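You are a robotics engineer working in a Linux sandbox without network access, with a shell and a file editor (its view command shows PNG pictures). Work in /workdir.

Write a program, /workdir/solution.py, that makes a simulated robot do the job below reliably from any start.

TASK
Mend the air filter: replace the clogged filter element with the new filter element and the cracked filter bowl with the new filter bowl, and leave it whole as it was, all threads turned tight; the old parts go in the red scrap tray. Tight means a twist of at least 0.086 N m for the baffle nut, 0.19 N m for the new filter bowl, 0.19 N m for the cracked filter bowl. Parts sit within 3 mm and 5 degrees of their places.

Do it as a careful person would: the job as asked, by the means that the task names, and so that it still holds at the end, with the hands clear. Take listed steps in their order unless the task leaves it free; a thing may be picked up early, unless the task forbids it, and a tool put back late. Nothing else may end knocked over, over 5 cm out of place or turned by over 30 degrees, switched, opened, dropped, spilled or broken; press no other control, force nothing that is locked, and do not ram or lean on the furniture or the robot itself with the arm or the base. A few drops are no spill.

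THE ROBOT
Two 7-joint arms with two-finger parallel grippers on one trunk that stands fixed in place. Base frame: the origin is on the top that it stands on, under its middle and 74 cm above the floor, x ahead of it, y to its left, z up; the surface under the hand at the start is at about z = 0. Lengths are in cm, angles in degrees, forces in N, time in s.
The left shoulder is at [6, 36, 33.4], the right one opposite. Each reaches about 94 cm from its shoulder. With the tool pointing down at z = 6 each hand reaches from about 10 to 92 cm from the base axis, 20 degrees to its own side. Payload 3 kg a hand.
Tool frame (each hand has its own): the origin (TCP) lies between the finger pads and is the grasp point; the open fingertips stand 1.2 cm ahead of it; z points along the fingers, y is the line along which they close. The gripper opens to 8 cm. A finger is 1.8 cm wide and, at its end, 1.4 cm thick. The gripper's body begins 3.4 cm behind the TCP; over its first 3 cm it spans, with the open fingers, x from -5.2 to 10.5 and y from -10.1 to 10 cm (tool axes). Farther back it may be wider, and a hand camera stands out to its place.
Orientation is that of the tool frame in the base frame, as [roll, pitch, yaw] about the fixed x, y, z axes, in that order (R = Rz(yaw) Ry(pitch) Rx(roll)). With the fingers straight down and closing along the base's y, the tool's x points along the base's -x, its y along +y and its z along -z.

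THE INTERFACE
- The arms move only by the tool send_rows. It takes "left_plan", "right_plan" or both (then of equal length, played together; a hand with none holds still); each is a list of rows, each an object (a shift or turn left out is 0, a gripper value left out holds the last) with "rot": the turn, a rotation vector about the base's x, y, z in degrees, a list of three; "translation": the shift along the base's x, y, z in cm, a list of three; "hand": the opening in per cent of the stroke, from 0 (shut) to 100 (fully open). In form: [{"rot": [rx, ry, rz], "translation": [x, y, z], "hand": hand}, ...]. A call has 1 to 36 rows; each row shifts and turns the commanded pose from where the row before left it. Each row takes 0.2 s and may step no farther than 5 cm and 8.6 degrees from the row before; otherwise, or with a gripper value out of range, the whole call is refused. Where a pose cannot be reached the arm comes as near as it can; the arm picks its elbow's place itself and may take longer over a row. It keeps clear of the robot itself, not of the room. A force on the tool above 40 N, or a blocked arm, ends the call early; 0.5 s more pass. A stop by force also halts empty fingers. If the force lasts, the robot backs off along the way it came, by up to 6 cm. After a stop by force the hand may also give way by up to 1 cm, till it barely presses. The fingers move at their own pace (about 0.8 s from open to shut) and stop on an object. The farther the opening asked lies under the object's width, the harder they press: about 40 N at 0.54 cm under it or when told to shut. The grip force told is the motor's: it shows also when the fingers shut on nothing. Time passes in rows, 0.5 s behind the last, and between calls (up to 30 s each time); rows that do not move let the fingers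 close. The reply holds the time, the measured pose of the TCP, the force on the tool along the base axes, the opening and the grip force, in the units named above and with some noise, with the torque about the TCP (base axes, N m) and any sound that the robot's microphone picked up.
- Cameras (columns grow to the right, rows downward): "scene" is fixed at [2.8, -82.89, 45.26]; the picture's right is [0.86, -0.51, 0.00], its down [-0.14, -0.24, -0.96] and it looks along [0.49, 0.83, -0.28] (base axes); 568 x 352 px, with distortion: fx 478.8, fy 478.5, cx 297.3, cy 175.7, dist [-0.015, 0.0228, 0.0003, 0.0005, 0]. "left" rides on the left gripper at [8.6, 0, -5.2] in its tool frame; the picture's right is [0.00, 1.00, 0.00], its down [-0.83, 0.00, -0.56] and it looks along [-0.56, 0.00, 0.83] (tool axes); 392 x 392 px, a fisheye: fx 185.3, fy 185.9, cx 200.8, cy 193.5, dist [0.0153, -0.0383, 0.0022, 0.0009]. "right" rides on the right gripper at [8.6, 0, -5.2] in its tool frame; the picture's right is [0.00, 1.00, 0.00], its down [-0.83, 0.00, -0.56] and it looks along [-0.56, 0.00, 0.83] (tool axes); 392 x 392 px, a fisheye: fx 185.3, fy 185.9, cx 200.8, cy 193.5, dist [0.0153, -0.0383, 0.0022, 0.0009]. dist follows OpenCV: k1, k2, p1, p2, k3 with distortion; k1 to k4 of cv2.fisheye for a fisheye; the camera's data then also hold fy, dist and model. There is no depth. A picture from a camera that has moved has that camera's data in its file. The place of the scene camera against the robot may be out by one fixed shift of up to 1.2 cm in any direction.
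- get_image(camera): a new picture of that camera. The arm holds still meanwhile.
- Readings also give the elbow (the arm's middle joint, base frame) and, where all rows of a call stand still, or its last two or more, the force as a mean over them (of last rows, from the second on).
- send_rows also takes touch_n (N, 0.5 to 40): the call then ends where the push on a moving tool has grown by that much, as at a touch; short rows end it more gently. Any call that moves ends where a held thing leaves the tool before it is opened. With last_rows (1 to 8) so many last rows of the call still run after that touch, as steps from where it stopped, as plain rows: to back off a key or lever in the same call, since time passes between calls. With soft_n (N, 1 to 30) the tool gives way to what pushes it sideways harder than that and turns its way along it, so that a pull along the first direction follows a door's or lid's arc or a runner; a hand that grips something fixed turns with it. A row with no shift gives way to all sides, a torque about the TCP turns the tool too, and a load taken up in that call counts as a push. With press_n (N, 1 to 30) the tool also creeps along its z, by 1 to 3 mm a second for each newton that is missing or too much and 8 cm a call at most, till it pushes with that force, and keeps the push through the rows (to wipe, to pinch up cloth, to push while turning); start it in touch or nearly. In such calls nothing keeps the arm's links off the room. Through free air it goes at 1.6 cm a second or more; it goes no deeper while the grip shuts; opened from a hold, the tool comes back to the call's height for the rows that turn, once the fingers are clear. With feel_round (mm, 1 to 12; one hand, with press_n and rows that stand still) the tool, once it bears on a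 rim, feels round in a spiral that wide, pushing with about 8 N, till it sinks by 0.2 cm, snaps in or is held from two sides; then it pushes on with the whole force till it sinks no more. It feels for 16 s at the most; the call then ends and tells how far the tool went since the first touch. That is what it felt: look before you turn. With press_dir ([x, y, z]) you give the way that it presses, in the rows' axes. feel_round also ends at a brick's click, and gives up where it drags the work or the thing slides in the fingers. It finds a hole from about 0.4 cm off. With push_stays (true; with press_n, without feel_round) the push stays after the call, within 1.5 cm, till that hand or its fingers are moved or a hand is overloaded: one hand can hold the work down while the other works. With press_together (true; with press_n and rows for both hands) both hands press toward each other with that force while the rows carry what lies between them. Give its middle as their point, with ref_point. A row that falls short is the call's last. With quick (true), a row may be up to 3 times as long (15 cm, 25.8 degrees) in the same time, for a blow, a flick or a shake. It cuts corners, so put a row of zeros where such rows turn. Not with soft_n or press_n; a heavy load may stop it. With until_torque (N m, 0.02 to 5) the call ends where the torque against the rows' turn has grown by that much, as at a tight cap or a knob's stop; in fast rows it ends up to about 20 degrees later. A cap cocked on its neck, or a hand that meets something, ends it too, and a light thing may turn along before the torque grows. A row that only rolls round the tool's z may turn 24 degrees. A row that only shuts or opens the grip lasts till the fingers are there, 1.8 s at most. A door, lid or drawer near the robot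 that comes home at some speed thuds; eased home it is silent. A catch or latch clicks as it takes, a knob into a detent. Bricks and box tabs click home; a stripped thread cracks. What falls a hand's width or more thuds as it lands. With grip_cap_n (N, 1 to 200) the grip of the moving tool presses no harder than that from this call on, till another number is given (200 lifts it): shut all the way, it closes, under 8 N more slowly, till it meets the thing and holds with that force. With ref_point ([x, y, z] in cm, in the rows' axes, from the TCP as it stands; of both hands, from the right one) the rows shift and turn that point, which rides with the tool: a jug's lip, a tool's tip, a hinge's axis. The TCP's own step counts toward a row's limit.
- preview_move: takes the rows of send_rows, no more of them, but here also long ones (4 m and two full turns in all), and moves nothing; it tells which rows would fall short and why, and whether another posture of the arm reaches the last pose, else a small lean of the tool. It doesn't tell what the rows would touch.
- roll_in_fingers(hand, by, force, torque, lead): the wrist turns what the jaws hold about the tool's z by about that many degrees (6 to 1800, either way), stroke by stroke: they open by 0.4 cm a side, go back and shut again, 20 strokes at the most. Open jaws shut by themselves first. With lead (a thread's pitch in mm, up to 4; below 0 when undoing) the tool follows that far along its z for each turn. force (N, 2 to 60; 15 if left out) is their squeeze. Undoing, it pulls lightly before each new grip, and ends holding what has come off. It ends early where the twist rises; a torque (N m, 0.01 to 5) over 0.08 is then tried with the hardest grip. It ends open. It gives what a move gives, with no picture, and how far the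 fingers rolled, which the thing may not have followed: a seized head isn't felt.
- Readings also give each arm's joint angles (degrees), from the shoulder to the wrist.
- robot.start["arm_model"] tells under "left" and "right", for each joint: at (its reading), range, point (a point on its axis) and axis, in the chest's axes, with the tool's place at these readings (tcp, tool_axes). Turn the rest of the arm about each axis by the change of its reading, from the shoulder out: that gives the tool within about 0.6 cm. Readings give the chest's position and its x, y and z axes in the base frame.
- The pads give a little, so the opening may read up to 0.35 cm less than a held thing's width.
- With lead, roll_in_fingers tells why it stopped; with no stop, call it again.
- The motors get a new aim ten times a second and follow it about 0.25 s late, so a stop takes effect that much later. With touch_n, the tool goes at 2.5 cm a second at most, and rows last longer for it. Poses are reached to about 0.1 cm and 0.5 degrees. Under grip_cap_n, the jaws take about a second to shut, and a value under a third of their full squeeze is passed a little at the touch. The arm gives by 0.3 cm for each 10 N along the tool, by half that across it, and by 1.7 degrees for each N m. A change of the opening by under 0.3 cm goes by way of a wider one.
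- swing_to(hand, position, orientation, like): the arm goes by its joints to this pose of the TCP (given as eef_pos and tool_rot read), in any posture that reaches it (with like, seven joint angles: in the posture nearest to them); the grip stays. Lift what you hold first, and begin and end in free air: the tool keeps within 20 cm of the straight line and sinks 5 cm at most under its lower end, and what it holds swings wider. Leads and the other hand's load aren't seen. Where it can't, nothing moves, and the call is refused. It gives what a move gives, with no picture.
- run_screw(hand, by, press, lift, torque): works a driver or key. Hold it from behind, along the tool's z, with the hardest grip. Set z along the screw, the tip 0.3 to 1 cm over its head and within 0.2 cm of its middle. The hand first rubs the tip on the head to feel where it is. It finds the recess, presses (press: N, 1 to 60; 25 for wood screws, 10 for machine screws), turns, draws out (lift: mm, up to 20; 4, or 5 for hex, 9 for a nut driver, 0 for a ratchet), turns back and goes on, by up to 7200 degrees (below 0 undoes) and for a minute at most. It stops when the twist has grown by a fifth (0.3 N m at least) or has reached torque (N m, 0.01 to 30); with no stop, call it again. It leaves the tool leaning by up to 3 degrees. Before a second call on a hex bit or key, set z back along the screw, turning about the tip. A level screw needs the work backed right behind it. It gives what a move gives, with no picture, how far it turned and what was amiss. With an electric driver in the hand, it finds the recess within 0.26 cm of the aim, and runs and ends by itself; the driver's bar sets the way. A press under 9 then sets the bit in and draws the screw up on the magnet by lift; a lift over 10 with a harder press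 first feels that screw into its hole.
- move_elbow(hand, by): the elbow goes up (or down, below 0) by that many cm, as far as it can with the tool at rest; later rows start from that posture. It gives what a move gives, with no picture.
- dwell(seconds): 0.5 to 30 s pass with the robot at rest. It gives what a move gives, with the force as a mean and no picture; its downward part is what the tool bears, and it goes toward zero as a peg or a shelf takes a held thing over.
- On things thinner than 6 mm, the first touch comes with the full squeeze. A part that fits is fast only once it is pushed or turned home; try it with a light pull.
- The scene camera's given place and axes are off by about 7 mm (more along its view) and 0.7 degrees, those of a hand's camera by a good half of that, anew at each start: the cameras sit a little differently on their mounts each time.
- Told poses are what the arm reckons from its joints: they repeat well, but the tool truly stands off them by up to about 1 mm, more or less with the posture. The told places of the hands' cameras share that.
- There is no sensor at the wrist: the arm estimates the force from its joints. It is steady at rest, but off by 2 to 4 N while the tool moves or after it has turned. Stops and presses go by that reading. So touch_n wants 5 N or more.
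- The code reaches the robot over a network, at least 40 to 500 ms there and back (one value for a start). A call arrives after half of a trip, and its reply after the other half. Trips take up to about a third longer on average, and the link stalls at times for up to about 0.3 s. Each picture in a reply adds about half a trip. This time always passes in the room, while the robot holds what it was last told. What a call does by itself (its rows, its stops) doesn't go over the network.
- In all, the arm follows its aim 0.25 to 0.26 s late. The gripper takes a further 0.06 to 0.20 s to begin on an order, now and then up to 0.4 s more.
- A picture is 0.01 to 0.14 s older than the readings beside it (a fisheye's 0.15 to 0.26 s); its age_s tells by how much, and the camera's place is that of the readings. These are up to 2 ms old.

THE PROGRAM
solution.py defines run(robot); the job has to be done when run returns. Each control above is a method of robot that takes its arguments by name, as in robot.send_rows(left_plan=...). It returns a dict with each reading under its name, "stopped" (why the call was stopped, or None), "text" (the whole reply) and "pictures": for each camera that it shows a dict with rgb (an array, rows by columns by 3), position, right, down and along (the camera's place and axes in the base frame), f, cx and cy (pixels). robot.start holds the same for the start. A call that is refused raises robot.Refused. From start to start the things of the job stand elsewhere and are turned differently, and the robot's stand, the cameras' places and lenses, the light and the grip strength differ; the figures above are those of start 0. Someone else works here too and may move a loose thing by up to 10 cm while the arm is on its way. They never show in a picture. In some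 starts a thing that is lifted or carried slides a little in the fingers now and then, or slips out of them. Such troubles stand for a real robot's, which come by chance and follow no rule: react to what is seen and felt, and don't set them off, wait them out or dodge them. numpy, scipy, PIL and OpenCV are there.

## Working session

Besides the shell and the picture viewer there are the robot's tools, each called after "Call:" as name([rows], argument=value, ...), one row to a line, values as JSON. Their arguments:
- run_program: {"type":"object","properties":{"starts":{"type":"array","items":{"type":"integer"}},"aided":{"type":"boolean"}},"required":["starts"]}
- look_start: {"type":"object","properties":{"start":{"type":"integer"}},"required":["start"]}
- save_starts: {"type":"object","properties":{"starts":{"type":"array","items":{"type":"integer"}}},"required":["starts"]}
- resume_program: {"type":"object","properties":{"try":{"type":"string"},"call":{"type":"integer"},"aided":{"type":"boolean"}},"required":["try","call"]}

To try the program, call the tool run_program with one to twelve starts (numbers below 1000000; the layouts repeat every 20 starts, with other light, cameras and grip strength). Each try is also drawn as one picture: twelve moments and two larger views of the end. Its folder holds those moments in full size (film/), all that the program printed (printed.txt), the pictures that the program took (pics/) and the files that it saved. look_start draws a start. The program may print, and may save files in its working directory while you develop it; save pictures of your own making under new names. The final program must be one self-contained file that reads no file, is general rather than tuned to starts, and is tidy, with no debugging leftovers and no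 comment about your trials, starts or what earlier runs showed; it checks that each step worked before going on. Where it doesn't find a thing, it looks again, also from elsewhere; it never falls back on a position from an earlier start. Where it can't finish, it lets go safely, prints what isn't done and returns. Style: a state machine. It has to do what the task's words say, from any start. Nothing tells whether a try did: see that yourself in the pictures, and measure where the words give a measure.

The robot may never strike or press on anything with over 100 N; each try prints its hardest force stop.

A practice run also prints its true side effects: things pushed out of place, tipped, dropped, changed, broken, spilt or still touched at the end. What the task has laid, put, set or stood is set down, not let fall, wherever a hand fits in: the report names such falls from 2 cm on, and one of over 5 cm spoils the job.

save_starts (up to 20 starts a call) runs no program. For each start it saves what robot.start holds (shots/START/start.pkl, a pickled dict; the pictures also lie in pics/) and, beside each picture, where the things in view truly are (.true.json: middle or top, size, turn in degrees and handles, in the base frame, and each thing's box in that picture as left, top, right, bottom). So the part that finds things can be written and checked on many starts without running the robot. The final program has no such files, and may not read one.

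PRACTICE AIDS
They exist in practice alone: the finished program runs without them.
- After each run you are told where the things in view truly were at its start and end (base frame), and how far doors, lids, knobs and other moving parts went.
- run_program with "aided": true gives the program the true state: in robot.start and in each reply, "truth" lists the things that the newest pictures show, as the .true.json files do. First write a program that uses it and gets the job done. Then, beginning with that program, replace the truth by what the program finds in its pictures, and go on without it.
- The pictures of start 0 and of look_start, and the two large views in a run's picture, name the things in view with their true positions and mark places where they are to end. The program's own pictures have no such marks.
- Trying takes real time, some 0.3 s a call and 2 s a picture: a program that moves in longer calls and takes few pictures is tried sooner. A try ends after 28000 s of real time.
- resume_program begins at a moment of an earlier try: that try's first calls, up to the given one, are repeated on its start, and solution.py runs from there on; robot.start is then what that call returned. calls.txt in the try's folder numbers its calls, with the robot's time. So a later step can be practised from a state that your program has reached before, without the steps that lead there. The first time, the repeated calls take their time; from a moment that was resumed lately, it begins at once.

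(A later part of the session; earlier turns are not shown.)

```bash
cd /workdir; ls; cat build_final.sh; wc -l src/*.py; md5sum old/final_candidate_ctx7.py
```

```text
build_aided.sh
build_drop.sh
build_final.sh
old
pics
runs
shots
solution.py
src
start0
tmp
cd /workdir; cat src/a_head.py src/c_room.py src/d_arm.py src/d2_see.py src/e_plan.py src/f_job.py > solution.py
  224 src/a_head.py
  133 src/c_room.py
  330 src/d2_see.py
  144 src/d_arm.py
  189 src/e_plan.py
  550 src/f_job.py
  121 src/z_dev.py
 1691 total
37220dfc2e142ad81283a4043fe87ef9  old/final_candidate_ctx7.py
```

```bash
cd /workdir; cat src/d_arm.py
```

```text
# ---------------------------------------------------------------------------- moving

STILL = {}
FULL_OPENING = 8.0
ROLL_TURN, ROLL_SHIFT = 23.0, 0.02   # the most for a row that rolls about the fingers


def fingers(opening):
    return {'hand': float(np.clip(100 * opening / FULL_OPENING, 0, 100))}


def between(start, goal, count):
    return start + np.linspace(0, 1, count + 1)[1:, None] * (goal - start)


class Arm:
    """One arm. It keeps track of the pose that it has been told to take."""

    def __init__(self, robot, side):
        self.robot, self.side = robot, side
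        self.sign = 1 if side == 'left' else -1
        self.shoulder = np.array([6.0, 36.0 * self.sign, 33.4])
        self.easy_yaw = -90.0 * self.sign
        self.yaws = self.easy_yaw + np.arange(-135, 136, 15)
        self.reading = robot.start
        self.opening = FULL_OPENING
        self.load = None
        self.setbacks = []   # poses that it did not get to
        self.aim, self.frame = self.pose, self.orientation

    def read(self, name):
        return self.reading[f'{self.side}_{name}']

    @property
    def position(self):
        return np.array(self.read('eef_pos'), float)

    @property
    def orientation(self):
        return Rotation.from_euler('xyz', self.read('tool_rot'), degrees=True)

    @property
    def pose(self):
        """The measured pose."""
        axes = self.orientation.as_matrix()
        yaw = np.degrees(np.arctan2(-axes[0, 1], axes[1, 1]))
        yaw = self.easy_yaw + (yaw - self.easy_yaw + 180) % 360 - 180
        return make_pose(self.position, yaw, np.degrees(np.arctan2(-axes[2, 0], -axes[2, 2])))

    def distance(self, points):
        """The level distance of each point from the shoulder."""
        return np.linalg.norm((points - self.shoulder)[:, :2], axis=1)

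    def adopt_reading(self):
        """Takes the measured pose as the one aimed at, as the robot does after a stop."""
        self.aim, self.frame = self.pose, self.orientation

    def rows(self, steps, stride, swing):
        """The rows for these steps (poses, or rows given as they are), each with the aim after it."""
        rows, aim, frame = [], self.aim, self.frame
        for step in steps:
            if isinstance(step, dict):
                rows.append((step, aim, frame))
                continue
            shift, turn = np.linalg.norm((step - aim)[:3]), np.hypot(*(step - aim)[3:])
            count = max(shift / stride, turn / swing)
            if abs(step[4]) + abs(aim[4]) < 0.5:
                count = min(count, max(shift / ROLL_SHIFT, turn / ROLL_TURN))
            for pose in between(aim, step, max(int(np.ceil(count - 0.01)), 1)):
                translation = np.round((pose - aim)[:3], 2)
                rot = np.round((tool_frame(pose) * frame.inv()).as_rotvec(degrees=True), 2)
                aim = make_pose(aim[:3] + translation, *pose[3:])
                frame = Rotation.from_rotvec(rot, degrees=True) * frame
                rows.append(({'translation': translation.tolist(), 'rot': rot.tolist()}, aim, frame))
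        return rows

    def reaches(self, path):
        plan = [row for row, _, _ in self.rows(path, stride=100, swing=45)]
        try:
            return 'every row is in reach' in self.robot.preview_move(**{f'{self.side}_plan': plan})
        except self.robot.Refused:
            return False

    def move(self, *steps, stride=4.0, **options):
        """Goes through the steps. Tells whether it came to their end."""
        rows = self.rows(steps, stride, swing=7.5)
        for first in range(0, len(rows), 36):
            batch = rows[first:first + 36]
            self.reading = self.robot.send_rows(**{f'{self.side}_plan': [row for row, _, _ in batch]}, **options)
            _, aim, frame = batch[-1]
            fell_short = any('out of reach' in key for key in self.reading)
            if fell_short:
                self.setbacks.append(rows[-1][1])
            if fell_short or self.reading['stopped']:
                straight_down = np.abs((aim - self.aim)[[0, 1, 3, 4]]).max() < 0.02
                if straight_down and 'touch_n' in options and 'changed' in str(self.reading['stopped']):
                    self.aim = at_height(self.aim, self.position[2])
                else:
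                    self.adopt_reading()
                return False
            self.aim, self.frame = aim, frame
        return True

    def swing(self, pose, posture):
        """Takes the pose in this posture of the joints."""
        orientation = tool_frame(pose).as_euler('xyz', degrees=True)
        self.reading = self.robot.swing_to(hand=self.side, position=pose[:3].tolist(),
                                           orientation=orientation.tolist(), like=posture)
        self.adopt_reading()

    def trim(self):
        """In free air: corrects the aim by a share of what the measured place is off it."""
        self.aim = self.aim + [*(0.35 * (self.position - self.aim[:3])), 0, 0]

    def open(self, opening):
        self.opening = opening
        self.move(fingers(opening))

    def shut(self, squeeze):
        """Shuts the fingers and gives the width of what they hold."""
        self.move(fingers(0), STILL, grip_cap_n=squeeze)
        return self.read('width')

    def lower(self, z, gently_from=0.8, touch=8.0):
        """Goes straight down, feeling its way. Tells whether it got there untouched."""
        for goal, stride in ((z + gently_from, 0.5), (z, 0.15)):
            if self.aim[2] > goal + 0.02 and not self.move(at_height(self.aim, goal), stride=stride, touch_n=touch):
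                return False
        return True

    def follows_pull(self):
        """Pulls lightly at what the fingers hold; a part on its thread stays where it is."""
        height, force = self.position[2], self.read('force')[2]
        self.move(at_height(self.aim, height + 0.38), STILL)
        return self.position[2] - height > 0.2 and force - self.read('force')[2] < 4.0

    def turn_home(self, shape):
        """Turns the part between the fingers until the twist rises. Tells whether it was tight already."""
        self.reading = self.robot.roll_in_fingers(hand=self.side, by=400, force=shape.squeeze,
                                                  torque=shape.twist, lead=10 * shape.pitch)
        self.adopt_reading()
        return 'twist' in str(self.reading['stopped']) and abs(self.reading.get('fingers rolled', 0)) < 10
```

```bash
cd /workdir; cat src/f_job.py
```

```text
# ---------------------------------------------------------------------------- the job

LOOKOUTS = [make_pose(point, yaw) for *point, yaw in (
    (27, 0, 36, 0), (32, 16, 34, 0), (24, 8, 34, 165), (30, -12, 34, 90), (38, -4, 34, 165),
    (28, 22, 34, 90), (42, 4, 36, 0), (20, 0, 36, 120))]
PLAIN_POSTURE = [0, -30, -6, 80, -4, 130, -8]         # of a parked arm
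TUCKED_POSTURE = [54, -38, -24, 78, -21, 136, 19]     # the same with the shoulder's bulge turned away
MOST_TROUBLES = 18


class State(Enum):
    SURVEY = auto()
    FEEL_AXIS = auto()
    NEXT_STEP = auto()
    UNSCREW = auto()
    SCRAP = auto()
    SET_ASIDE = auto()
    MAKE_WAY = auto()
    FETCH = auto()
    SEAT = auto()
    START_THREAD = auto()
    TIGHTEN = auto()
    SEARCH = auto()
    RECOVER = auto()
    INSPECT = auto()
    GIVE_UP = auto()
    DONE = auto()


class Job:
    """The state machine. Each state is the method of its name and gives the state that follows."""

    def __init__(self, robot):
        self.robot = robot
        self.room = room = Room()
        self.worker, self.helper = Arm(robot, 'right'), Arm(robot, 'left')
        self.arm = self.worker
        self.eyes = Eyes(robot, room)
        self.planner = Planner(room, self.worker)
        self.stroke = None   # the lowest and the highest yaw of the hand at the filter
        self.troubles = 0
        self.movable = list(room.parts)   # that have not had to make way yet
        self.agenda = [(State.SURVEY, room.old_bowl), (State.FEEL_AXIS, room.old_bowl),
                       (State.UNSCREW, room.old_bowl), (State.SET_ASIDE, room.old_bowl),
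                       (State.UNSCREW, room.nut), (State.SET_ASIDE, room.nut),
                       (State.SCRAP, room.old_element), (State.SCRAP, room.old_bowl),
                       (State.SEAT, room.new_element),
                       (State.START_THREAD, room.nut), (State.TIGHTEN, room.nut),
                       (State.START_THREAD, room.new_bowl), (State.TIGHTEN, room.new_bowl),
                       (State.INSPECT, room.new_bowl)]

    @property
    def part(self):
        """The part that the present step is about."""
        return self.agenda[0][1]

    def run(self):
        state = State.NEXT_STEP
        while state != State.DONE:
            try:
                state = getattr(self, state.name.lower())()
            except (Trouble, self.robot.Refused) as trouble:
                print('Trouble:', trouble)
                self.troubles += 1
                state = State.RECOVER if self.troubles <= MOST_TROUBLES else State.GIVE_UP

    # ------------------------------------------------------------------------ going about

    def go(self, way):
        arrived = self.arm.move(*way)
        self.check_held()
        if not arrived:
            raise Trouble(f"the arm did not get there ({self.arm.reading['stopped'] or 'out of reach'})")
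        self.arm.trim()

    def travel(self, goal):
        way = self.planner.way_to(self.arm, goal)
        if way is None:
            raise Trouble('there is no way for the arm')
        self.go(way)

    def lookouts(self):
        """Takes the hand to one place after another from which it overlooks the table."""
        for pose in LOOKOUTS:
            way = self.planner.way_to(self.arm, pose)
            if way is not None:
                self.go(way)
                yield

    def close_views(self, part):
        """Pictures of the part from close by, from two sides if the hand gets there."""
        arm, pictures = self.arm, {}
        arm.open(FULL_OPENING)
        for _, pose in self.planner.viewpoints(arm, part)[:100]:
            if len(pictures) < 2 and all(abs(pose[3] - yaw) >= 75 for yaw in pictures):
                way = self.planner.way_to(arm, pose)
                if way is not None:
                    self.go(way)
                    pictures[pose[3]] = self.eyes.take(arm)
        return list(pictures.values()) or [self.eyes.take(arm)]

    def park(self, arm):
        """Lifts the hand up and out to its own side."""
        rest = make_pose([30, 42 * arm.sign, 75], 0)
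        arm.move(at_height(arm.aim, max(arm.aim[2], 45)), make_pose([38, 40 * arm.sign, 55], 0), rest)
        arm.swing(rest, TUCKED_POSTURE)

    def use(self, arm):
        """Makes this the arm at work; the other one keeps out of its way."""
        if arm is not self.arm:
            self.travel(make_pose([*HUBS[0], 40], 0))
            self.park(self.arm)
            self.arm = arm
            arm.swing(arm.aim, PLAIN_POSTURE)
            self.go([make_pose([38, 40 * arm.sign, 55], 0), make_pose([*HUBS[0], 40], 0)])

    def over_filter(self, shape, foot, yaw):
        """The pose at which the hand holds a part on the filter's axis, its foot at that height."""
        return make_pose(self.room.on_axis(foot + shape.grip), yaw)

    # ------------------------------------------------------------------------ handling

    def check_held(self):
        arm = self.arm
        if arm.load and arm.read('width') < 0.7 * arm.load.part.shape.width:
            part = arm.load.part
            part.foot, part.place, arm.load = arm.load.placed(arm.pose)[0], Place.UNKNOWN, None
            raise Trouble(f'the {part.name} has left the fingers')

    def let_go(self):
        """Opens the fingers, if they are shut, just enough to free what is between them."""
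        if self.arm.read('finger_force') > 2.0:
            self.arm.open(max(self.arm.read('width'), self.part.width) + 1.2)

    def close_on(self, part):
        width = self.arm.shut(part.shape.squeeze)
        empty = width < 0.7 * part.shape.width
        if empty or (part.upright and abs(width - part.width) > 0.3):
            if empty or part.place != Place.FILTER:
                part.place = Place.UNKNOWN
            raise Trouble(f'the fingers missed the {part.name}')

    def approach(self, part, choose):
        """Brings the open fingers round the part, at the grasp that choose() gives with its way."""
        arm = self.arm
        for _ in range(6):
            choice = choose()
            if choice is None:
                return False
            grasp, way = choice
            arm.opening = part.opening
            self.go([fingers(arm.opening)] + way)
            if part.place != Place.FILTER:
                before = part.foot
                if self.look_at(part):
                    continue
                grasp = grasp + [*(part.foot - before), 0, 0]
                self.go([at_height(grasp, arm.aim[2])])
            if not arm.lower(grasp[2], gently_from=0.0):
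                arm.setbacks.append(grasp)
                raise Trouble(f'the fingers do not get round the {part.name}')
            if part.place == Place.FILTER or not part.upright or self.eyes.is_between_fingers(arm, part):
                return True
            self.go([hover_over(arm.aim, part)])
            self.look_at(part)
        part.place = Place.UNKNOWN
        raise Trouble(f'the {part.name} does not stay where it is')

    def look_at(self, part):
        """Tells whether the part or something near it has moved."""
        moved = self.eyes.look(self.arm, part)
        if part.place == Place.UNKNOWN:
            raise Trouble(f'the {part.name} is not where it was')
        return moved

    def leave_on_filter(self, part, foot):
        self.arm.load, part.place, part.foot, part.axis = None, Place.FILTER, self.room.on_axis(foot), UP

    def ease_up(self, limit):
        """Starts upward with the load, feeling its way, and gives it up if the filter's thread holds it back."""
        arm, part = self.arm, self.arm.load.part
        free = arm.move(at_height(arm.aim, min(arm.aim[2] + 3.0, limit)), stride=0.5, touch_n=12.0)
        self.check_held()
        entry = part.shape.seat + part.shape.thread
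        if not free and part.shape.thread and np.abs(arm.aim - self.over_filter(part.shape, entry, 0))[:3].max() < 3.0:
            self.leave_on_filter(part, entry)
            self.agenda.insert(0, (State.UNSCREW, part))
            raise Trouble(f'the {part.name} is still on its thread')

    def lift(self, part):
        """Lifts the part that the fingers are shut on."""
        arm = self.arm
        hover = hover_over(arm.aim, part)
        arm.load, arm.opening = Load.gripped(part, arm.pose), part.width
        part.place, self.planner.cramped = Place.HAND, False
        self.ease_up(hover[2])
        self.go([hover])

    def pick_for(self, part, where):
        """Picks the part up, with either arm, in such a way that it can be brought to the target that where() gives."""
        def carries(arm):
            return self.planner.carries(arm, part, where(arm, part))

        costs = {arm: min((cost + extra for cost, _, _ in carries(arm)), default=np.inf)
                 for arm, extra in ((self.worker, 0.0), (self.helper, 8.0))}
        for arm in sorted(costs, key=costs.get):
            if np.isfinite(costs[arm]):
                self.use(arm)
                if self.approach(part, lambda: self.planner.first_carry(arm, part, carries(arm))):
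                    self.close_on(part)
                    self.lift(part)
                    return True
        return False

    def put(self, where):
        """Sets the held part down on the target that where() gives, if the arm reaches it."""
        arm, part = self.arm, self.arm.load.part
        upright = part.upright
        for _ in range(5):
            target = where(arm, part)
            ends = [end for _, end in self.planner.set_downs(arm, arm.load, target)]
            choices = ((end, self.planner.way_to(arm, raised(end, 4.0), [end, raised(end, 9.0)])) for end in ends)
            end, way = next((choice for choice in choices if choice[1] is not None), (None, None))
            if end is None:
                return False
            self.go(way)
            if self.eyes.look(arm):
                continue
            arm.lower(end[2] - 0.15, gently_from=1.3)
            self.check_held()
            spot = self.room.resting(arm.load.placed(arm.pose)[0])
            if arm.aim[2] > end[2] + (1.2 if upright else 2.5):
                height = self.eyes.height_above(arm, part, spot) if upright else None
                if height is None or height > 0.9:
                    arm.setbacks.append(end)
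                    raise Trouble(f'something is in the way of the {part.name}')
            self.room.put_down(part, spot)
            arm.load = None
            arm.open(max(target.opening, arm.read('width') + 1.2))
            self.go([hover_over(arm.aim, part)])
            if upright:
                self.look_at(part)
            else:
                part.place = Place.UNKNOWN
            return True
        raise Trouble(f'the {part.name} cannot be set down')

    def move_to_open_table(self, part):
        """Stands the part where the worker gets at it from above."""
        if not self.arm.load and not self.pick_for(part, self.planner.on_table):
            other = self.planner.in_the_way((self.worker, self.helper), part, self.movable)
            if other is None:
                self.planner.cramped = True
            else:
                self.movable.remove(other)
                self.agenda.insert(0, (State.MAKE_WAY, other))
            raise Trouble(f'the {part.name} is out of reach')
        if not self.put(self.planner.on_table):
            raise Trouble(f'there is no room for the {part.name}')

    def lower_onto_filter(self, part, foot, yaw):
        """Lowers the held part along the filter's axis until its foot is at that height or touches."""
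        arm = self.arm
        self.travel(arm.load.pose_over(self.room.on_axis(part.shape.clear + 1.0), yaw))
        self.go([arm.load.pose_over(self.room.on_axis(part.shape.clear + 0.5), yaw)])
        goal = arm.load.pose_over(self.room.on_axis(foot), yaw)
        arm.lower(goal[2], gently_from=1.2)
        self.check_held()
        if arm.aim[2] > goal[2] + 1.2:
            self.agenda.insert(0, (State.SET_ASIDE, part))
            raise Trouble(f'the {part.name} does not go onto the filter')

    def surround(self, part, yaw):
        """Brings the worker's open fingers round a part that is on the filter."""
        self.use(self.worker)
        pose = self.over_filter(part.shape, part.foot[2], yaw)
        self.arm.open(part.shape.width + 1.2)
        if np.abs(self.arm.aim - pose)[:3].max() > 1.5:
            self.travel(hover_over(pose, part))
            if not self.arm.lower(pose[2]):
                raise Trouble(f'the fingers do not get round the {part.name}')

    def turn_by_stroke(self, part, start, end, foot, rise, squeeze):
        """Takes a new grip at one yaw and turns the part to the other, following its thread."""
        arm, shape = self.arm, part.shape
        arm.move(fingers(shape.width + 1.2), self.over_filter(shape, foot, arm.aim[3]),
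                 self.over_filter(shape, foot, start), fingers(0),
                 self.over_filter(shape, foot + rise, end), grip_cap_n=squeeze)
        if abs(arm.read('width') - shape.width) > 0.3:
            raise Trouble(f'the fingers missed the {part.name}')

    # ------------------------------------------------------------------------ states

    def next_step(self):
        if not self.agenda:
            return State.DONE
        if self.troubles > MOST_TROUBLES:
            return State.GIVE_UP
        return State.SEARCH if self.part.place == Place.UNKNOWN else self.agenda[0][0]

    def step_done(self):
        self.agenda.pop(0)
        return State.NEXT_STEP

    def survey(self):
        if not self.eyes.overviews:
            self.park(self.helper)
            self.go([at_height(self.arm.aim, max(self.arm.aim[2], 38)), at_height(LOOKOUTS[0], 38)])
        for _ in self.lookouts():
            if self.eyes.survey(self.arm):
                return self.step_done()
        print('Not everything was found on the table.')
        return State.GIVE_UP

    def feel_axis(self):
        """Chooses the stroke of the wrist, and finds the axis by gripping the old bowl from two sides."""
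        arm, room, bowl = self.arm, self.room, self.room.old_bowl
        for span, shift in product((180, 135, 90), (0, 45, -45, 75, -75)):
            low, high = arm.easy_yaw + shift - span / 2, arm.easy_yaw + shift + span / 2
            below = [self.over_filter(ELEMENT, ELEMENT.seat, yaw) for yaw in np.linspace(low, high, 13)]
            above = [self.over_filter(BOWL, BOWL.clear, yaw) for yaw in (high, low)]
            if room.clearance(arm, below, bowl.opening, but=bowl)[0].min() > 0.8:
                way = self.planner.way_to(arm, above[0], [above[1], below[0], below[-1]])
                if way is not None:
                    break
        else:
            raise Trouble('the hand cannot turn about the filter')
        self.stroke = low, high
        self.go([fingers(FULL_OPENING)] + way)
        pictures = [self.eyes.take(arm)]
        self.go([self.over_filter(BOWL, BOWL.clear, low)])
        pictures.append(self.eyes.take(arm))
        self.eyes.find_filter(pictures)
        self.go([self.over_filter(BOWL, BOWL.clear, low + 90)])
        if not arm.lower(BOWL.seat + BOWL.grip, gently_from=0.0):
            raise Trouble('the fingers do not get round the old bowl')
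        for yaw, opening in ((low + 90, 7.0), (low, 7.0), (low + 90, 6.0), (low, 6.0)):
            arm.move(fingers(opening), self.over_filter(BOWL, BOWL.seat, arm.aim[3]),
                     self.over_filter(BOWL, BOWL.seat, yaw))
            self.close_on(bowl)
            closing = heading(yaw + 90)[:2]
            room.set_filter(room.filter + closing * (closing @ (arm.position[:2] - room.filter)))
        arm.open(bowl.opening)
        self.eyes.calibrate(arm, pictures + [self.eyes.take(arm)])
        return self.step_done()

    def unscrew(self):
        """Turns the part by strokes of the wrist until it follows a light pull, and lifts it off."""
        arm, part, shape = self.worker, self.part, self.part.shape
        low, high = self.stroke
        lead = shape.pitch * (high - low) / 360
        self.surround(part, low)
        for count in range(int(1.6 * shape.thread / lead) + 1):
            foot = min(part.foot[2] + count * lead, shape.seat + shape.thread)
            self.turn_by_stroke(part, low, high, foot, lead, squeeze=30 if count else 36)
            if foot + lead > shape.seat + 0.65 * shape.thread and arm.follows_pull():
                part.foot = self.room.on_axis(arm.position[2] - shape.grip)
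                self.step_done()
                self.lift(part)
                return State.NEXT_STEP
        raise Trouble(f'the {part.name} does not come off')

    def scrap(self):
        part = self.part
        if part.place == Place.TRAY:
            return self.step_done()
        if not ((self.arm.load or self.pick_for(part, self.planner.in_tray))
                and self.put(self.planner.in_tray)):
            self.troubles += 1
            self.move_to_open_table(part)
        return State.NEXT_STEP

    def set_aside(self):
        if self.part.place in (Place.HAND, Place.FILTER):
            self.move_to_open_table(self.part)
        return self.step_done()

    def make_way(self):
        """Moves a part that is in the way of another one, if a hand gets at it."""
        if self.arm.load or self.pick_for(self.part, self.planner.on_table):
            self.move_to_open_table(self.part)
        return self.step_done()

    def fetch(self):
        """Takes the part from straight above, after squeezing it from a second side if there is room."""
        arm, part = self.worker, self.part

        def grasps():
            return [(cost, grasp, None) for cost, grasp in self.planner.grasps(arm, part, 0)]

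        ready = part.upright and grasps()
        if ready:
            self.use(arm)
        if not ready or not self.approach(part, lambda: self.planner.first_carry(arm, part, grasps())):
            self.troubles += 1
            self.move_to_open_table(part)
            return State.NEXT_STEP
        self.close_on(part)
        yaws = [grasp[3] for _, grasp, _ in grasps()]
        for turn in sorted((90, -90), key=lambda turn: abs(arm.aim[3] + turn - arm.easy_yaw)):
            second = arm.aim + [0, 0, 0, turn, 0]
            if (all(np.isclose(yaws, arm.aim[3] + turn * k / 6, atol=2).any() for k in range(7))
                    and arm.reaches([second, hover_over(second, part)])):
                arm.move(fingers(part.opening), second)
                self.close_on(part)
                part.foot = np.array([*arm.position[:2], part.foot[2]])
                break
        self.lift(part)
        return State.NEXT_STEP

    def seat(self):
        """Sets the element on the filter and centres it from two sides, so that it sinks into its seat."""
        arm, part, shape = self.worker, self.part, self.part.shape
        low, high = self.stroke
        if part.place == Place.FILTER:
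            self.surround(part, high)
        elif not arm.load:
            return State.FETCH
        else:
            self.lower_onto_filter(part, shape.seat - 0.05, np.clip(arm.aim[3], low + 90, high))
            self.leave_on_filter(part, shape.seat)
        for yaw in (arm.aim[3] - 90, arm.aim[3]):
            arm.move(fingers(shape.width + 1.2), self.over_filter(shape, shape.seat, arm.aim[3]),
                     self.over_filter(shape, shape.seat, yaw))
            self.close_on(part)
        arm.open(part.opening)
        self.go([hover_over(arm.aim, part)])
        height = self.eyes.height_on_filter(arm, part)
        if height is not None and height > 0.6:
            raise Trouble(f'the {part.name} has not sunk into its seat')
        return self.step_done()

    def start_thread(self):
        """Sets the part on its thread and screws it most of the way down."""
        arm, part, shape = self.worker, self.part, self.part.shape
        if not arm.load:
            return State.FETCH
        low, high = self.stroke
        lead, entry = shape.pitch * (high - low) / 360, shape.seat + shape.thread
        self.lower_onto_filter(part, entry - 0.15, high)
        start = arm.load.pose_over(self.room.on_axis(entry - 0.12), high)
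        extra = max(arm.position[2] - start[2] - 0.3, 0.0)
        turn = [arm.load.pose_over(self.room.on_axis(entry - 0.12 + extra - lead * share), high + (low - high) * share)
                for share in np.linspace(0, 1, round((high - low) / 22.5) + 1)]
        arm.move(*turn)
        self.check_held()
        if arm.follows_pull():
            self.agenda.insert(0, (State.SET_ASIDE, part))
            raise Trouble(f'the {part.name} has not taken its thread')
        arm.move(raised(turn[-1], 0.12))
        self.leave_on_filter(part, shape.seat)
        self.step_done()
        for count in range(1, int((shape.thread / shape.pitch - 0.4) * 360 / (high - low))):
            self.turn_by_stroke(part, high, low, entry - count * lead, -lead, shape.squeeze)
        return State.NEXT_STEP

    def tighten(self):
        """Turns the part until a further try does not move it; takes it off again if it is not home by then."""
        arm, room, part, shape = self.worker, self.room, self.part, self.part.shape
        yaw = sum(self.stroke) / 2
        self.surround(part, yaw)
        for _ in range(9):
            self.let_go()
            arm.move(self.over_filter(shape, shape.seat + 0.04, yaw))
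            if arm.turn_home(shape):
                break
        else:
            raise Trouble(f'the {part.name} does not get tight')
        self.turn_by_stroke(part, yaw, yaw - 18, shape.seat, 0.0, shape.squeeze)   # on until the fingers slip
        arm.open(part.opening)
        self.go([self.over_filter(shape, shape.seat, yaw)])
        height = self.eyes.height_on_filter(arm, part)
        self.go([hover_over(arm.aim, part)])
        if height is None or height > 0.33:
            self.leave_on_filter(part, shape.seat + min(height or 0.0, shape.thread))
            under = [(State.SEAT, room.new_element)] if part is room.nut else []
            self.agenda[:0] = [(State.UNSCREW, part), (State.SET_ASIDE, part), *under, (State.START_THREAD, part)]
            raise Trouble(f'the {part.name} is tight but not home')
        return self.step_done()

    def inspect(self):
        """Takes the hand clear and makes sure that no old part stands outside the tray."""
        room = self.room
        self.travel(LOOKOUTS[0])
        picture = self.eyes.take(self.arm)
        for part in (room.old_element, room.old_bowl):
            foot = self.eyes.find([picture], part)
            if foot is not None and room.outside_tray(foot) > 2.0:
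                room.put_down(part, foot)
            if part.place != Place.TRAY:
                self.agenda.insert(0, (State.SCRAP, part))
                raise Trouble(f'the {part.name} is not in the tray')
        print('The filter is mended.')
        return self.step_done()

    def search(self):
        """Looks for a lost part: on the table, from where the hand is and from all round, then on the filter."""
        arm, room, eyes, part = self.worker, self.room, self.eyes, self.part
        last_known = part.middle
        self.use(arm)
        for _ in chain([None], self.lookouts()):
            if eyes.find_lost([eyes.take(arm)], part) and eyes.find_lost(self.close_views(part), part):
                return State.NEXT_STEP
        self.travel(self.over_filter(part.shape, part.shape.clear + 1.0, sum(self.stroke) / 2))
        height = eyes.height_on_filter(arm, part)
        if height is not None:
            self.leave_on_filter(part, part.shape.seat + height)
        elif self.agenda[0][0] == State.SCRAP and room.outside_tray(last_known) < 0:
            room.put_down(part, last_known)   # it left the fingers over the tray and is nowhere else
        else:
            print(f'The {part.name} is not to be seen.')
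            return State.GIVE_UP
        return State.NEXT_STEP

    def recover(self):
        """Gets the hand clear, with what it still holds; the step is then taken up anew."""
        arm = self.arm
        self.check_held()
        near_filter = self.room.filter is not None and np.linalg.norm(arm.aim[:2] - self.room.filter) < 6
        z = max(arm.aim[2], 23.0 if near_filter else 13.0)
        if arm.load:
            self.ease_up(z)
        else:
            self.let_go()
        arm.move(at_height(arm.aim, z), stride=2.0)
        self.check_held()
        if self.stroke:
            self.eyes.look(arm)
        return State.NEXT_STEP

    def give_up(self):
        """Sets down what the hand holds, lifts it clear and says what is left to do."""
        arm = self.arm
        with suppress(Trouble, self.robot.Refused):
            if arm.load:
                self.put(self.planner.on_table)
        with suppress(self.robot.Refused):
            if arm.load:
                arm.lower(LOWEST_GRASP)
            self.let_go()
            arm.move(at_height(arm.aim, max(arm.aim[2], 30.0)), stride=2.0)
        for state, part in self.agenda:
            print(f"Not done: {state.name.lower().replace('_', ' ')} ({part.name})")
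        return State.DONE


def run(robot):
    Job(robot).run()
```

```bash
cd /workdir; ls runs | tail -15; cat runs/040_start300/printed.txt; grep -n "roll_in" runs/040_start300/calls.txt | cut -c1-220; cat tmp/tw.py
```

```text
039_start286
039_start287
039_start289
039_start290
040_start300
040_start301
040_start302
040_start303
040_start304
040_start305
040_start306
040_start307
040_start308
040_start309
041_start300
Trouble: the baffle nut does not get tight
Trouble: the baffle nut does not get tight
The filter is mended.
162:162 382.6 s roll_in_fingers
164:164 396.5 s roll_in_fingers
166:166 410.3 s roll_in_fingers
168:168 426.7 s roll_in_fingers
170:170 450.7 s roll_in_fingers
172:172 466.1 s roll_in_fingers
174:174 481.2 s roll_in_fingers
176:176 496.1 s roll_in_fingers
178:178 520.2 s roll_in_fingers
187:187 552.5 s roll_in_fingers
189:189 567.2 s roll_in_fingers
191:191 582.8 s roll_in_fingers
193:193 609.3 s roll_in_fingers
195:195 641.8 s roll_in_fingers
197:197 666.0 s roll_in_fingers
199:199 721.2 s roll_in_fingers
201:201 751.1 s roll_in_fingers
203:203 784.1 s roll_in_fingers
212:212 853.8 s roll_in_fingers
214:214 867.6 s roll_in_fingers
245:245 951.0 s roll_in_fingers
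247:247 965.8 s roll_in_fingers
import re,glob,pickle,sys,numpy as np
for f in sorted(sum([glob.glob('/workdir/runs/'+p+'*/log.txt') for p in sys.argv[1:]],[])):
    s=open(f).read(); out=[]
    for name in ('baffle nut','new filter bowl'):
        ms=list(re.finditer(r'== tighten %s.*?\n(.*?PIC (p\d+))'%name,s,re.S))
        if not ms: continue
        m=ms[-1]
        seq=re.findall(r"'lead': [\d.]+\} (STOP \w+ \w+)?.*'fingers rolled': ([-\d.]+)",m[1])
        d=pickle.load(open(f[:-7]+m[2]+'.pkl','rb')); t=[t for t in d.get('truth') or [] if t['name']==name]
        out.append('%-28s'%(' '.join(('' if 'twist' in a else '*')+'%.0f'%float(b) for a,b in seq)+' =%.0f'%sum(float(b) for a,b in seq))+(' yaw %5.0f'%t[0]['yaw'] if t else '          '))
    if out: print(f[14:-8],*out,sep=' | ')
```

```bash
cd /workdir; cat src/a_head.py; cat src/z_dev.py
```

```text
"""Mends the air filter: new element, new bowl, old parts into the scrap tray.

Lengths are in cm, angles in degrees, forces in N and twists in N m. A pose of a hand is the
array [x, y, z, yaw, tilt]: the fingers point down, the hand is turned by yaw about the
vertical and then leans by tilt about the line along which the fingers close.
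"""
from contextlib import suppress
from dataclasses import dataclass, field
from enum import Enum, auto
from itertools import chain, islice, product

import cv2
import numpy as np
from scipy.optimize import minimize
from scipy.spatial.transform import Rotation

UP = np.array([0.0, 0.0, 1.0])


class Trouble(Exception):
    """A step did not work."""


# ---------------------------------------------------------------------------- the things

@dataclass(frozen=True)
class Shape:
    """A round part. Heights count from its foot, the end that faces the filter."""
    sections: tuple      # (radius, from, to) of the cylinders that make it up
    width: float         # where the fingers hold it
    grip: float          # height of the grasp point
    fallen_grips: tuple  # the same when it has fallen over, for a hand that leans over its top, and over its foot
    leans: tuple         # of its axis, at which it can come to rest
    turn_up: float       # by how much it is turned when it has fallen over, to drop upright from there
    squeeze: float
    seat: float          # height of the foot above the table when it is home on the filter
    clear: float         # the same where it has come clear of the filter
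    pitch: float = 0.0
    thread: float = 0.0  # how far above the seat the thread takes hold
    twist: float = 0.0   # that it is tightened with: the least asked for, and a margin

    @property
    def radius(self):
        return self.sections[0][0]

    @property
    def height(self):
        return self.sections[-1][2]

    def posed(self, spot, axis):
        """Where its foot is while its middle is over the spot and its lowest edge at that height."""
        lowest = min(height * axis[2] - radius * np.hypot(*axis[:2])
                     for radius, *heights in self.sections for height in heights)
        return spot - np.array([*axis[:2] * self.height / 2, lowest])


BOWL = Shape(sections=((2.2, 0.0, 7.0), (0.65, 7.0, 7.6), (0.35, 7.6, 8.6)),
             width=4.4, grip=5.75, fallen_grips=(5.5, 1.8), leans=(0, 70, 90, 110), turn_up=85,
             squeeze=22, seat=9.0, clear=16.4, pitch=0.2, thread=0.55, twist=0.3)
NUT = Shape(sections=((1.65, 0.0, 0.3), (1.08, 0.3, 1.6)),
            width=2.15, grip=1.7, fallen_grips=(0.3, 0.3), leans=(0, 114, 180), turn_up=70,
            squeeze=22, seat=13.6, clear=15.8, pitch=0.1, thread=0.62, twist=0.15)
ELEMENT = Shape(sections=((1.3, 0.0, 3.2),),
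                width=2.6, grip=2.4, fallen_grips=(1.6, 1.6), leans=(0, 90), turn_up=70,
                squeeze=15, seat=10.4, clear=15.7)


@dataclass(frozen=True)
class Tint:
    """A range of colours. Both measures count from the blue mat's, so light and shade drop out."""
    warmth: tuple        # log(red / blue)
    greenness: tuple     # log(green / sqrt(red blue))
    softness: float


@dataclass(frozen=True)
class Skin:
    """The cylinders of a part that show one tint."""
    tint: Tint
    sections: tuple
    hidden_from: float = 180.0   # angle between the axis and the way to the camera, from which the part hides it


MAT = Tint((-1.0, 0.16), (-1.0, 1.0), 0.16)
RED = Tint((0.45, 3.0), (-2.0, -0.14), 0.2)
AMBER_WALL = Skin(Tint((0.62, 2.0), (-0.12, 0.32), 0.4), ((2.12, 1.0, 6.6), (1.9, 6.6, 7.1), (0.43, 7.55, 8.6)))
CLEAR_WALL = Skin(Tint((0.06, 0.27), (-0.15, 0.15), 0.07), ((2.25, -0.15, 6.6), (1.9, 6.6, 7.1)))
BRASS_DRAIN = Skin(Tint((0.52, 1.6), (-0.03, 0.4), 0.25), ((0.43, 7.55, 8.6),), hidden_from=108.0)
YELLOW_NUT = Skin(Tint((0.7, 4.0), (0.2, 2.0), 0.3), ((1.55, 0.05, 0.3), (1.0, 0.3, 1.5)))
BROWN_TUBE = Skin(Tint((0.42, 1.0), (-0.2, 0.08), 0.16), ((1.3, 0.1, 3.2),))
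PALE_TUBE = Skin(Tint((0.16, 0.6), (-0.15, 0.15), 0.16), ((1.34, 0.1, 3.2),))

TRAY_INSIDE = np.array([7.1, 6.1])   # half sides
TRAY_WALL, TRAY_RIM, TRAY_FLOOR = 0.4, 2.5, 0.4
LEAFLET_HALF_WIDTH, LEAFLET_DEPTH, LEAFLET_HEIGHT, LEAFLET_LEAN = 21.0, 19.3, 26.5, 13.4
HOUSING_RADIUS, HOUSING_TOP = 4.6, 9.6


def heading(yaw):
    """The level unit vector at this angle from the base's x."""
    return np.array([np.cos(np.radians(yaw)), np.sin(np.radians(yaw)), 0.0])


def leaning(lean, yaw):
    """The unit vector that leans by this much from the vertical toward that heading."""
    return UP * np.cos(np.radians(lean)) + heading(yaw) * np.sin(np.radians(lean))


def to_local(points, flat):
    """Points in the axes of a thing that stands at flat = [x, y, yaw]."""
    axes = np.array([heading(flat[2]), heading(flat[2] + 90), UP])
    return (points - [flat[0], flat[1], 0.0]) @ axes.T


def from_local(points, flat):
    axes = np.array([heading(flat[2]), heading(flat[2] + 90), UP])
    return np.asarray(points) @ axes + [flat[0], flat[1], 0.0]


def circle(axis, count):
    """Unit vectors all round the axis."""
    first = np.cross(axis, [1.0, 0, 0] if abs(axis[0]) < 0.8 else [0, 1.0, 0])
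    first /= np.linalg.norm(first)
    angles = np.linspace(0, 2 * np.pi, count, endpoint=False)[:, None]
    return np.cos(angles) * first + np.sin(angles) * np.cross(axis, first)


def rims(shape, foot, axis):
    """Points on the edges of a part, and half way between them."""
    around = circle(axis, 12)
    return np.vstack([foot + axis * height + around * radius
                      for radius, low, high in shape.sections for height in (low, (low + high) / 2, high)])


def make_pose(point, yaw, tilt=0.0):
    return np.array([*point, yaw, tilt], float)


def raised(pose, by):
    return pose + [0, 0, by, 0, 0]


def at_height(pose, z):
    return raised(pose, z - pose[2])


def tool_frame(poses):
    """The orientation of the tool at one pose or at each of many."""
    poses = np.asarray(poses)
    angles = np.stack([poses[..., 3], 180.0 - poses[..., 4]], -1)
    return Rotation.from_euler('ZY', angles, degrees=True)


class Place(Enum):
    FILTER = auto()
    TABLE = auto()
    TRAY = auto()
    HAND = auto()
    UNKNOWN = auto()


@dataclass(eq=False)
class Part:
    name: str
    shape: Shape
    skins: tuple         # the most telling first
    place: Place
    foot: np.ndarray = None
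    axis: np.ndarray = field(default_factory=UP.copy)

    @property
    def upright(self):
        return self.axis[2] > 0.97

    @property
    def middle(self):
        return self.foot + self.axis * self.shape.height / 2

    @property
    def width(self):
        return self.shape.width if self.upright else 2 * self.shape.radius

    def grasp_point(self, yaw, tilt):
        over_foot = tilt * (heading(yaw) @ self.axis) > 0
        return self.foot + self.axis * (self.shape.grip if self.upright else self.shape.fallen_grips[int(over_foot)])

    @property
    def opening(self):
        """Of the fingers when they come for it."""
        return self.width + (2.6 if self.upright else 3.4)


@dataclass
class Load:
    """A part in the fingers, with its foot and its axis in the tool's frame."""
    part: Part
    foot: np.ndarray
    axis: np.ndarray
    tilt: int   # of the hand when it took hold

    @classmethod
    def gripped(cls, part, pose):
        """The part as the fingers hold it once they have pushed it to their middle."""
        foot, axis = tool_frame(pose).inv().apply([part.foot - pose[:3], part.axis]) * [1, 0, 1]
        return cls(part, foot, axis / np.linalg.norm(axis), round(pose[4]))

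    def placed(self, pose):
        """Its foot and its axis while the hand is at the pose."""
        frame = tool_frame(pose)
        return pose[:3] + frame.apply(self.foot), frame.apply(self.axis)

    def pose_over(self, spot, yaw, tilt=0.0):
        """The pose of the hand at which its middle is over the spot and its lowest edge at that height."""
        foot, axis = self.placed(make_pose([0, 0, 0], yaw, tilt))
        return make_pose(self.part.shape.posed(spot, axis) - foot, yaw, tilt)

    def righting_tilts(self):
        """The tilts of the hand that turn a fallen part toward upright."""
        shape = self.part.shape
        tilts = self.tilt + min(shape.turn_up, np.degrees(np.arccos(self.part.axis[2]))) * np.array([0, -1, 1])
        rises = np.array([self.placed(make_pose([0, 0, 0], 0, tilt))[1][2] for tilt in tilts])
        if len(shape.sections) == 1:   # a plain tube stands on either end
            rises = np.abs(rises)
        return tilts[(rises > rises[0] + 0.5) & (tilts >= -70) & (tilts <= 45)]


# ---- development wrapper
import pickle as _pickle, time as _time, builtins as _b, sys as _sys
_DROPS = []
_LOG = open('log.txt', 'w')
def log(*a):
    _b.print(*a, file=_LOG, flush=True)
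def print(*a):
    _b.print(*a); log(*a)
    if a[0] == 'Trouble:' and _R.prev: log(f'      previews {_R.prev} failed {_R.fail}: {_R.why}')
class _Log:
    def __init__(s, robot):
        s.r = robot; s.start = robot.start; s.Refused = robot.Refused; s.n = 0; s.k = 0; s.last = robot.start; s.prev = 0; s.fail = 0; s.side = 'right'; s.job = None; s.why = ''; s.T = {}
    def __getattr__(s, name):
        def f(**k):
            if name == 'send_rows' and s.armed: s.drop(k)
            r = getattr(s.r, name)(**k); s.n += 1
            if name == 'preview_move':
                s.prev += 1
                if 'every row is in reach' not in r:
                    s.fail += 1; s.why = r['text'][-170:].replace('\n', ' ')
                return r
            if s.prev:
                if s.fail: log(f'      previews {s.prev} failed {s.fail}: {s.why}')
                s.prev = s.fail = 0
            if name == 'get_image':
                s.k += 1
                room = s.job.room; ld = s.job.arm.load; part = s.job.part
                tag = _sys._getframe(3).f_code.co_name.replace('_g', '') if _sys._getframe(2).f_code.co_name == '_g' else _sys._getframe(2).f_code.co_name
                state = dict(filter=room.filter, tray=room.tray, leaflet=room.leaflet, parts={p.name: (p.place.name, p.foot, p.axis) for p in room.parts}, load=ld and (ld.part.name, ld.foot, ld.axis), side=s.job.arm.side, opening=s.job.arm.opening, mount=getattr(s.job.eyes, 'mount_errors', None))
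                _pickle.dump(dict(pictures=r['pictures'], truth=r.get('truth'), tag=tag + ' ' + part.name, state=state, reading={a: b for a, b in s.last.items() if a not in ('pictures', 'text', 'arm_model')}), open(f'p{s.k:03d}.pkl', 'wb'))
                s.T = {t['name']: t for t in r.get('truth') or []}
                log(f'{s.n:4d} PIC p{s.k:03d} {tag}', s.truth(part, ld))
                return r
            s.last = r
            h = k.get('hand') or ('left' if 'left_plan' in k else 'right' if 'right_plan' in k else s.side); s.side = h
            plan = k.get(h + '_plan', [])
            opts = {a: b for a, b in k.items() if 'plan' not in a and name != 'swing_to'}
            extra = {a: b for a, b in r.items() if not a.startswith(('left_', 'right_', 'chest', 'pic', 'text', 'truth', 'time', 'stopped', 'left j', 'right j', 'stops so', 'head'))}
            e = r[h + '_tool_rot']
            line = [f"{s.n:4d} {r['time']:6.1f} {h[0]} n{len(plan)}", r[h + '_eef_pos'], 'yaw %.0f tilt %.0f' % ((e[2] % 360) - 180, e[1]), 'F', r[h + '_force'], 'Tz', r[h + '_wrist_torque'][2], 'w', r[h + '_width'], r[h + '_finger_force'], opts or '', ('STOP ' + r['stopped']) if r['stopped'] else '', extra or '']
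            odd = (r['stopped'] and 'changed by' not in r['stopped'] and 'twist' not in r['stopped']) or any(a not in ('fingers rolled', 'strokes') for a in extra)
            log(*line)
            if odd and 'left the tool' not in str(r['stopped']) and list(extra) != ['heard']: _b.print(*line)
            return r
        return f
    armed = False; lifts = None; rng = None
    def lifted(s, part):
        if not _DROPS: return
        if s.rng is None:
            s.rng = np.random.default_rng(int(s.start['pictures']['scene']['rgb'].sum())); s.lifts = {}
            s.todo = [_DROPS[s.rng.integers(len(_DROPS))]]
        s.lifts[part.name] = s.lifts.get(part.name, 0) + 1
        s.armed = (part.name, s.lifts[part.name]) in s.todo
    def drop(s, k):
        plan = k[s.job.arm.side + '_plan']
        if len(plan) > 5 and s.job.arm.load and 'touch_n' not in k:
            s.armed = False; j = int(s.rng.integers(0, max(len(plan) - 6, 1))); w = s.job.arm.load.part.width
            plan[j] = dict(plan[j], hand=(w + 0.6) / .08); plan[j + 4] = dict(plan[j + 4], hand=0)
            print('#DROP', s.job.part.name, j, len(plan))
    def foot(s, part):
        t = s.T.get(part.name)
        return t and np.array([*t['centre'][:2], t['foot_top_z'][0]])
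    def truth(s, part, ld):
        t = s.T.get(part.name); out = ''
        if t:
            out = f" {t['centre']} tilt {t['tilt']} z {t['foot_top_z']}"
            if ld:
                arm = s.job.arm
                off = arm.orientation.inv().apply(np.array(t['centre']) - arm.position) - (ld.foot + ld.axis * ld.part.shape.height / 2)
                out += ' INHAND %s' % np.round(off, 2)
                if np.abs(off).max() > 0.25 or t['tilt'] > 1: print(f'#SLID p{s.k:03d}', part.name, np.round(off, 2), t['tilt'])
        return out
def _trace(name):
    f = getattr(Job, name)
    def g(self, *a, **k):
        log('==', name, self.part.name if self.agenda else '', 'cpu %.0f' % _time.process_time())
        if name in ('search', 'give_up', 'make_way'): _b.print(name, end=' ')
        return f(self, *a, **k)
    setattr(Job, name, g)
for _s in State:
    if _s not in (State.DONE, State.NEXT_STEP): _trace(_s.name.lower())
def _watch(name):
    f = getattr(Eyes, name)
    def _g(self, arm, *a):
        out = f(self, arm, *a); part = _R.job.part
        errs = {p.name: np.round(p.foot - _R.foot(p), 2) for p in self.room.parts if p.place in (Place.TABLE, Place.TRAY) and p.name in _R.T}
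        log('      ->', name, out if not isinstance(out, float) else round(out, 2), errs.get(part.name, ''), self.mount_errors[arm.side] if name == 'calibrate' else '')
        if name == 'look' and out: _b.print('moved', end=' ')
        if name == 'height_above': _b.print('h' + ('%.2f' % out if out is not None else '?'), end=' ')
        if name == 'look':
            for n, e in errs.items():
                if _R.T[n]['tilt'] < 10 and np.abs(e).max() > (0.7 if a and a[0].name == n else 1.5): print(f'#OFF p{_R.k:03d}', n, e)
        return out
    setattr(Eyes, name, _g)
for _n in ('look', 'height_above', 'is_between_fingers', 'calibrate', 'survey'): _watch(_n)
_fl = Eyes.find_lost
def _find_lost(self, pictures, part):
    out = _fl(self, pictures, part); t = _R.T.get(part.name)
    txt = 'none' if not out else 'lean%.0f' % np.degrees(np.arccos(part.axis[2])) + ' %s' % np.round(part.middle[:2], 1)
    log('      -> find_lost', len(pictures), txt, np.round(part.axis, 2))
    if len(pictures) > 1: _b.print('found', txt, '(true %s %s)' % (t['tilt'], t['centre']) if t else '', end=' ')
    return out
Eyes.find_lost = _find_lost
_l = Job.lift
def _lift(self, part):
    _b.print('^%s' % (part.name[:1] + part.name.split()[-1][:1]) + ('L' if self.arm.side == 'left' else '') + ('(%.0f)' % self.arm.aim[4] if abs(self.arm.aim[4]) > 2 else ''), end=' '); _l(self, part); _R.lifted(part)
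Job.lift = _lift
_FAKE = []
_fp = Arm.follows_pull
def _follows(self):
    out = _fp(self); key = (_R.job.agenda[0][0].name, _R.job.part.name)
    if key in _FAKE and not out:
        _FAKE.remove(key); print('#FAKE', *key); return True
    return out
Arm.follows_pull = _follows
def run(robot):
    np.set_printoptions(precision=2, suppress=True)
    global _R
    _R = r = _Log(robot); r.job = Job(r); r.job.run()
```

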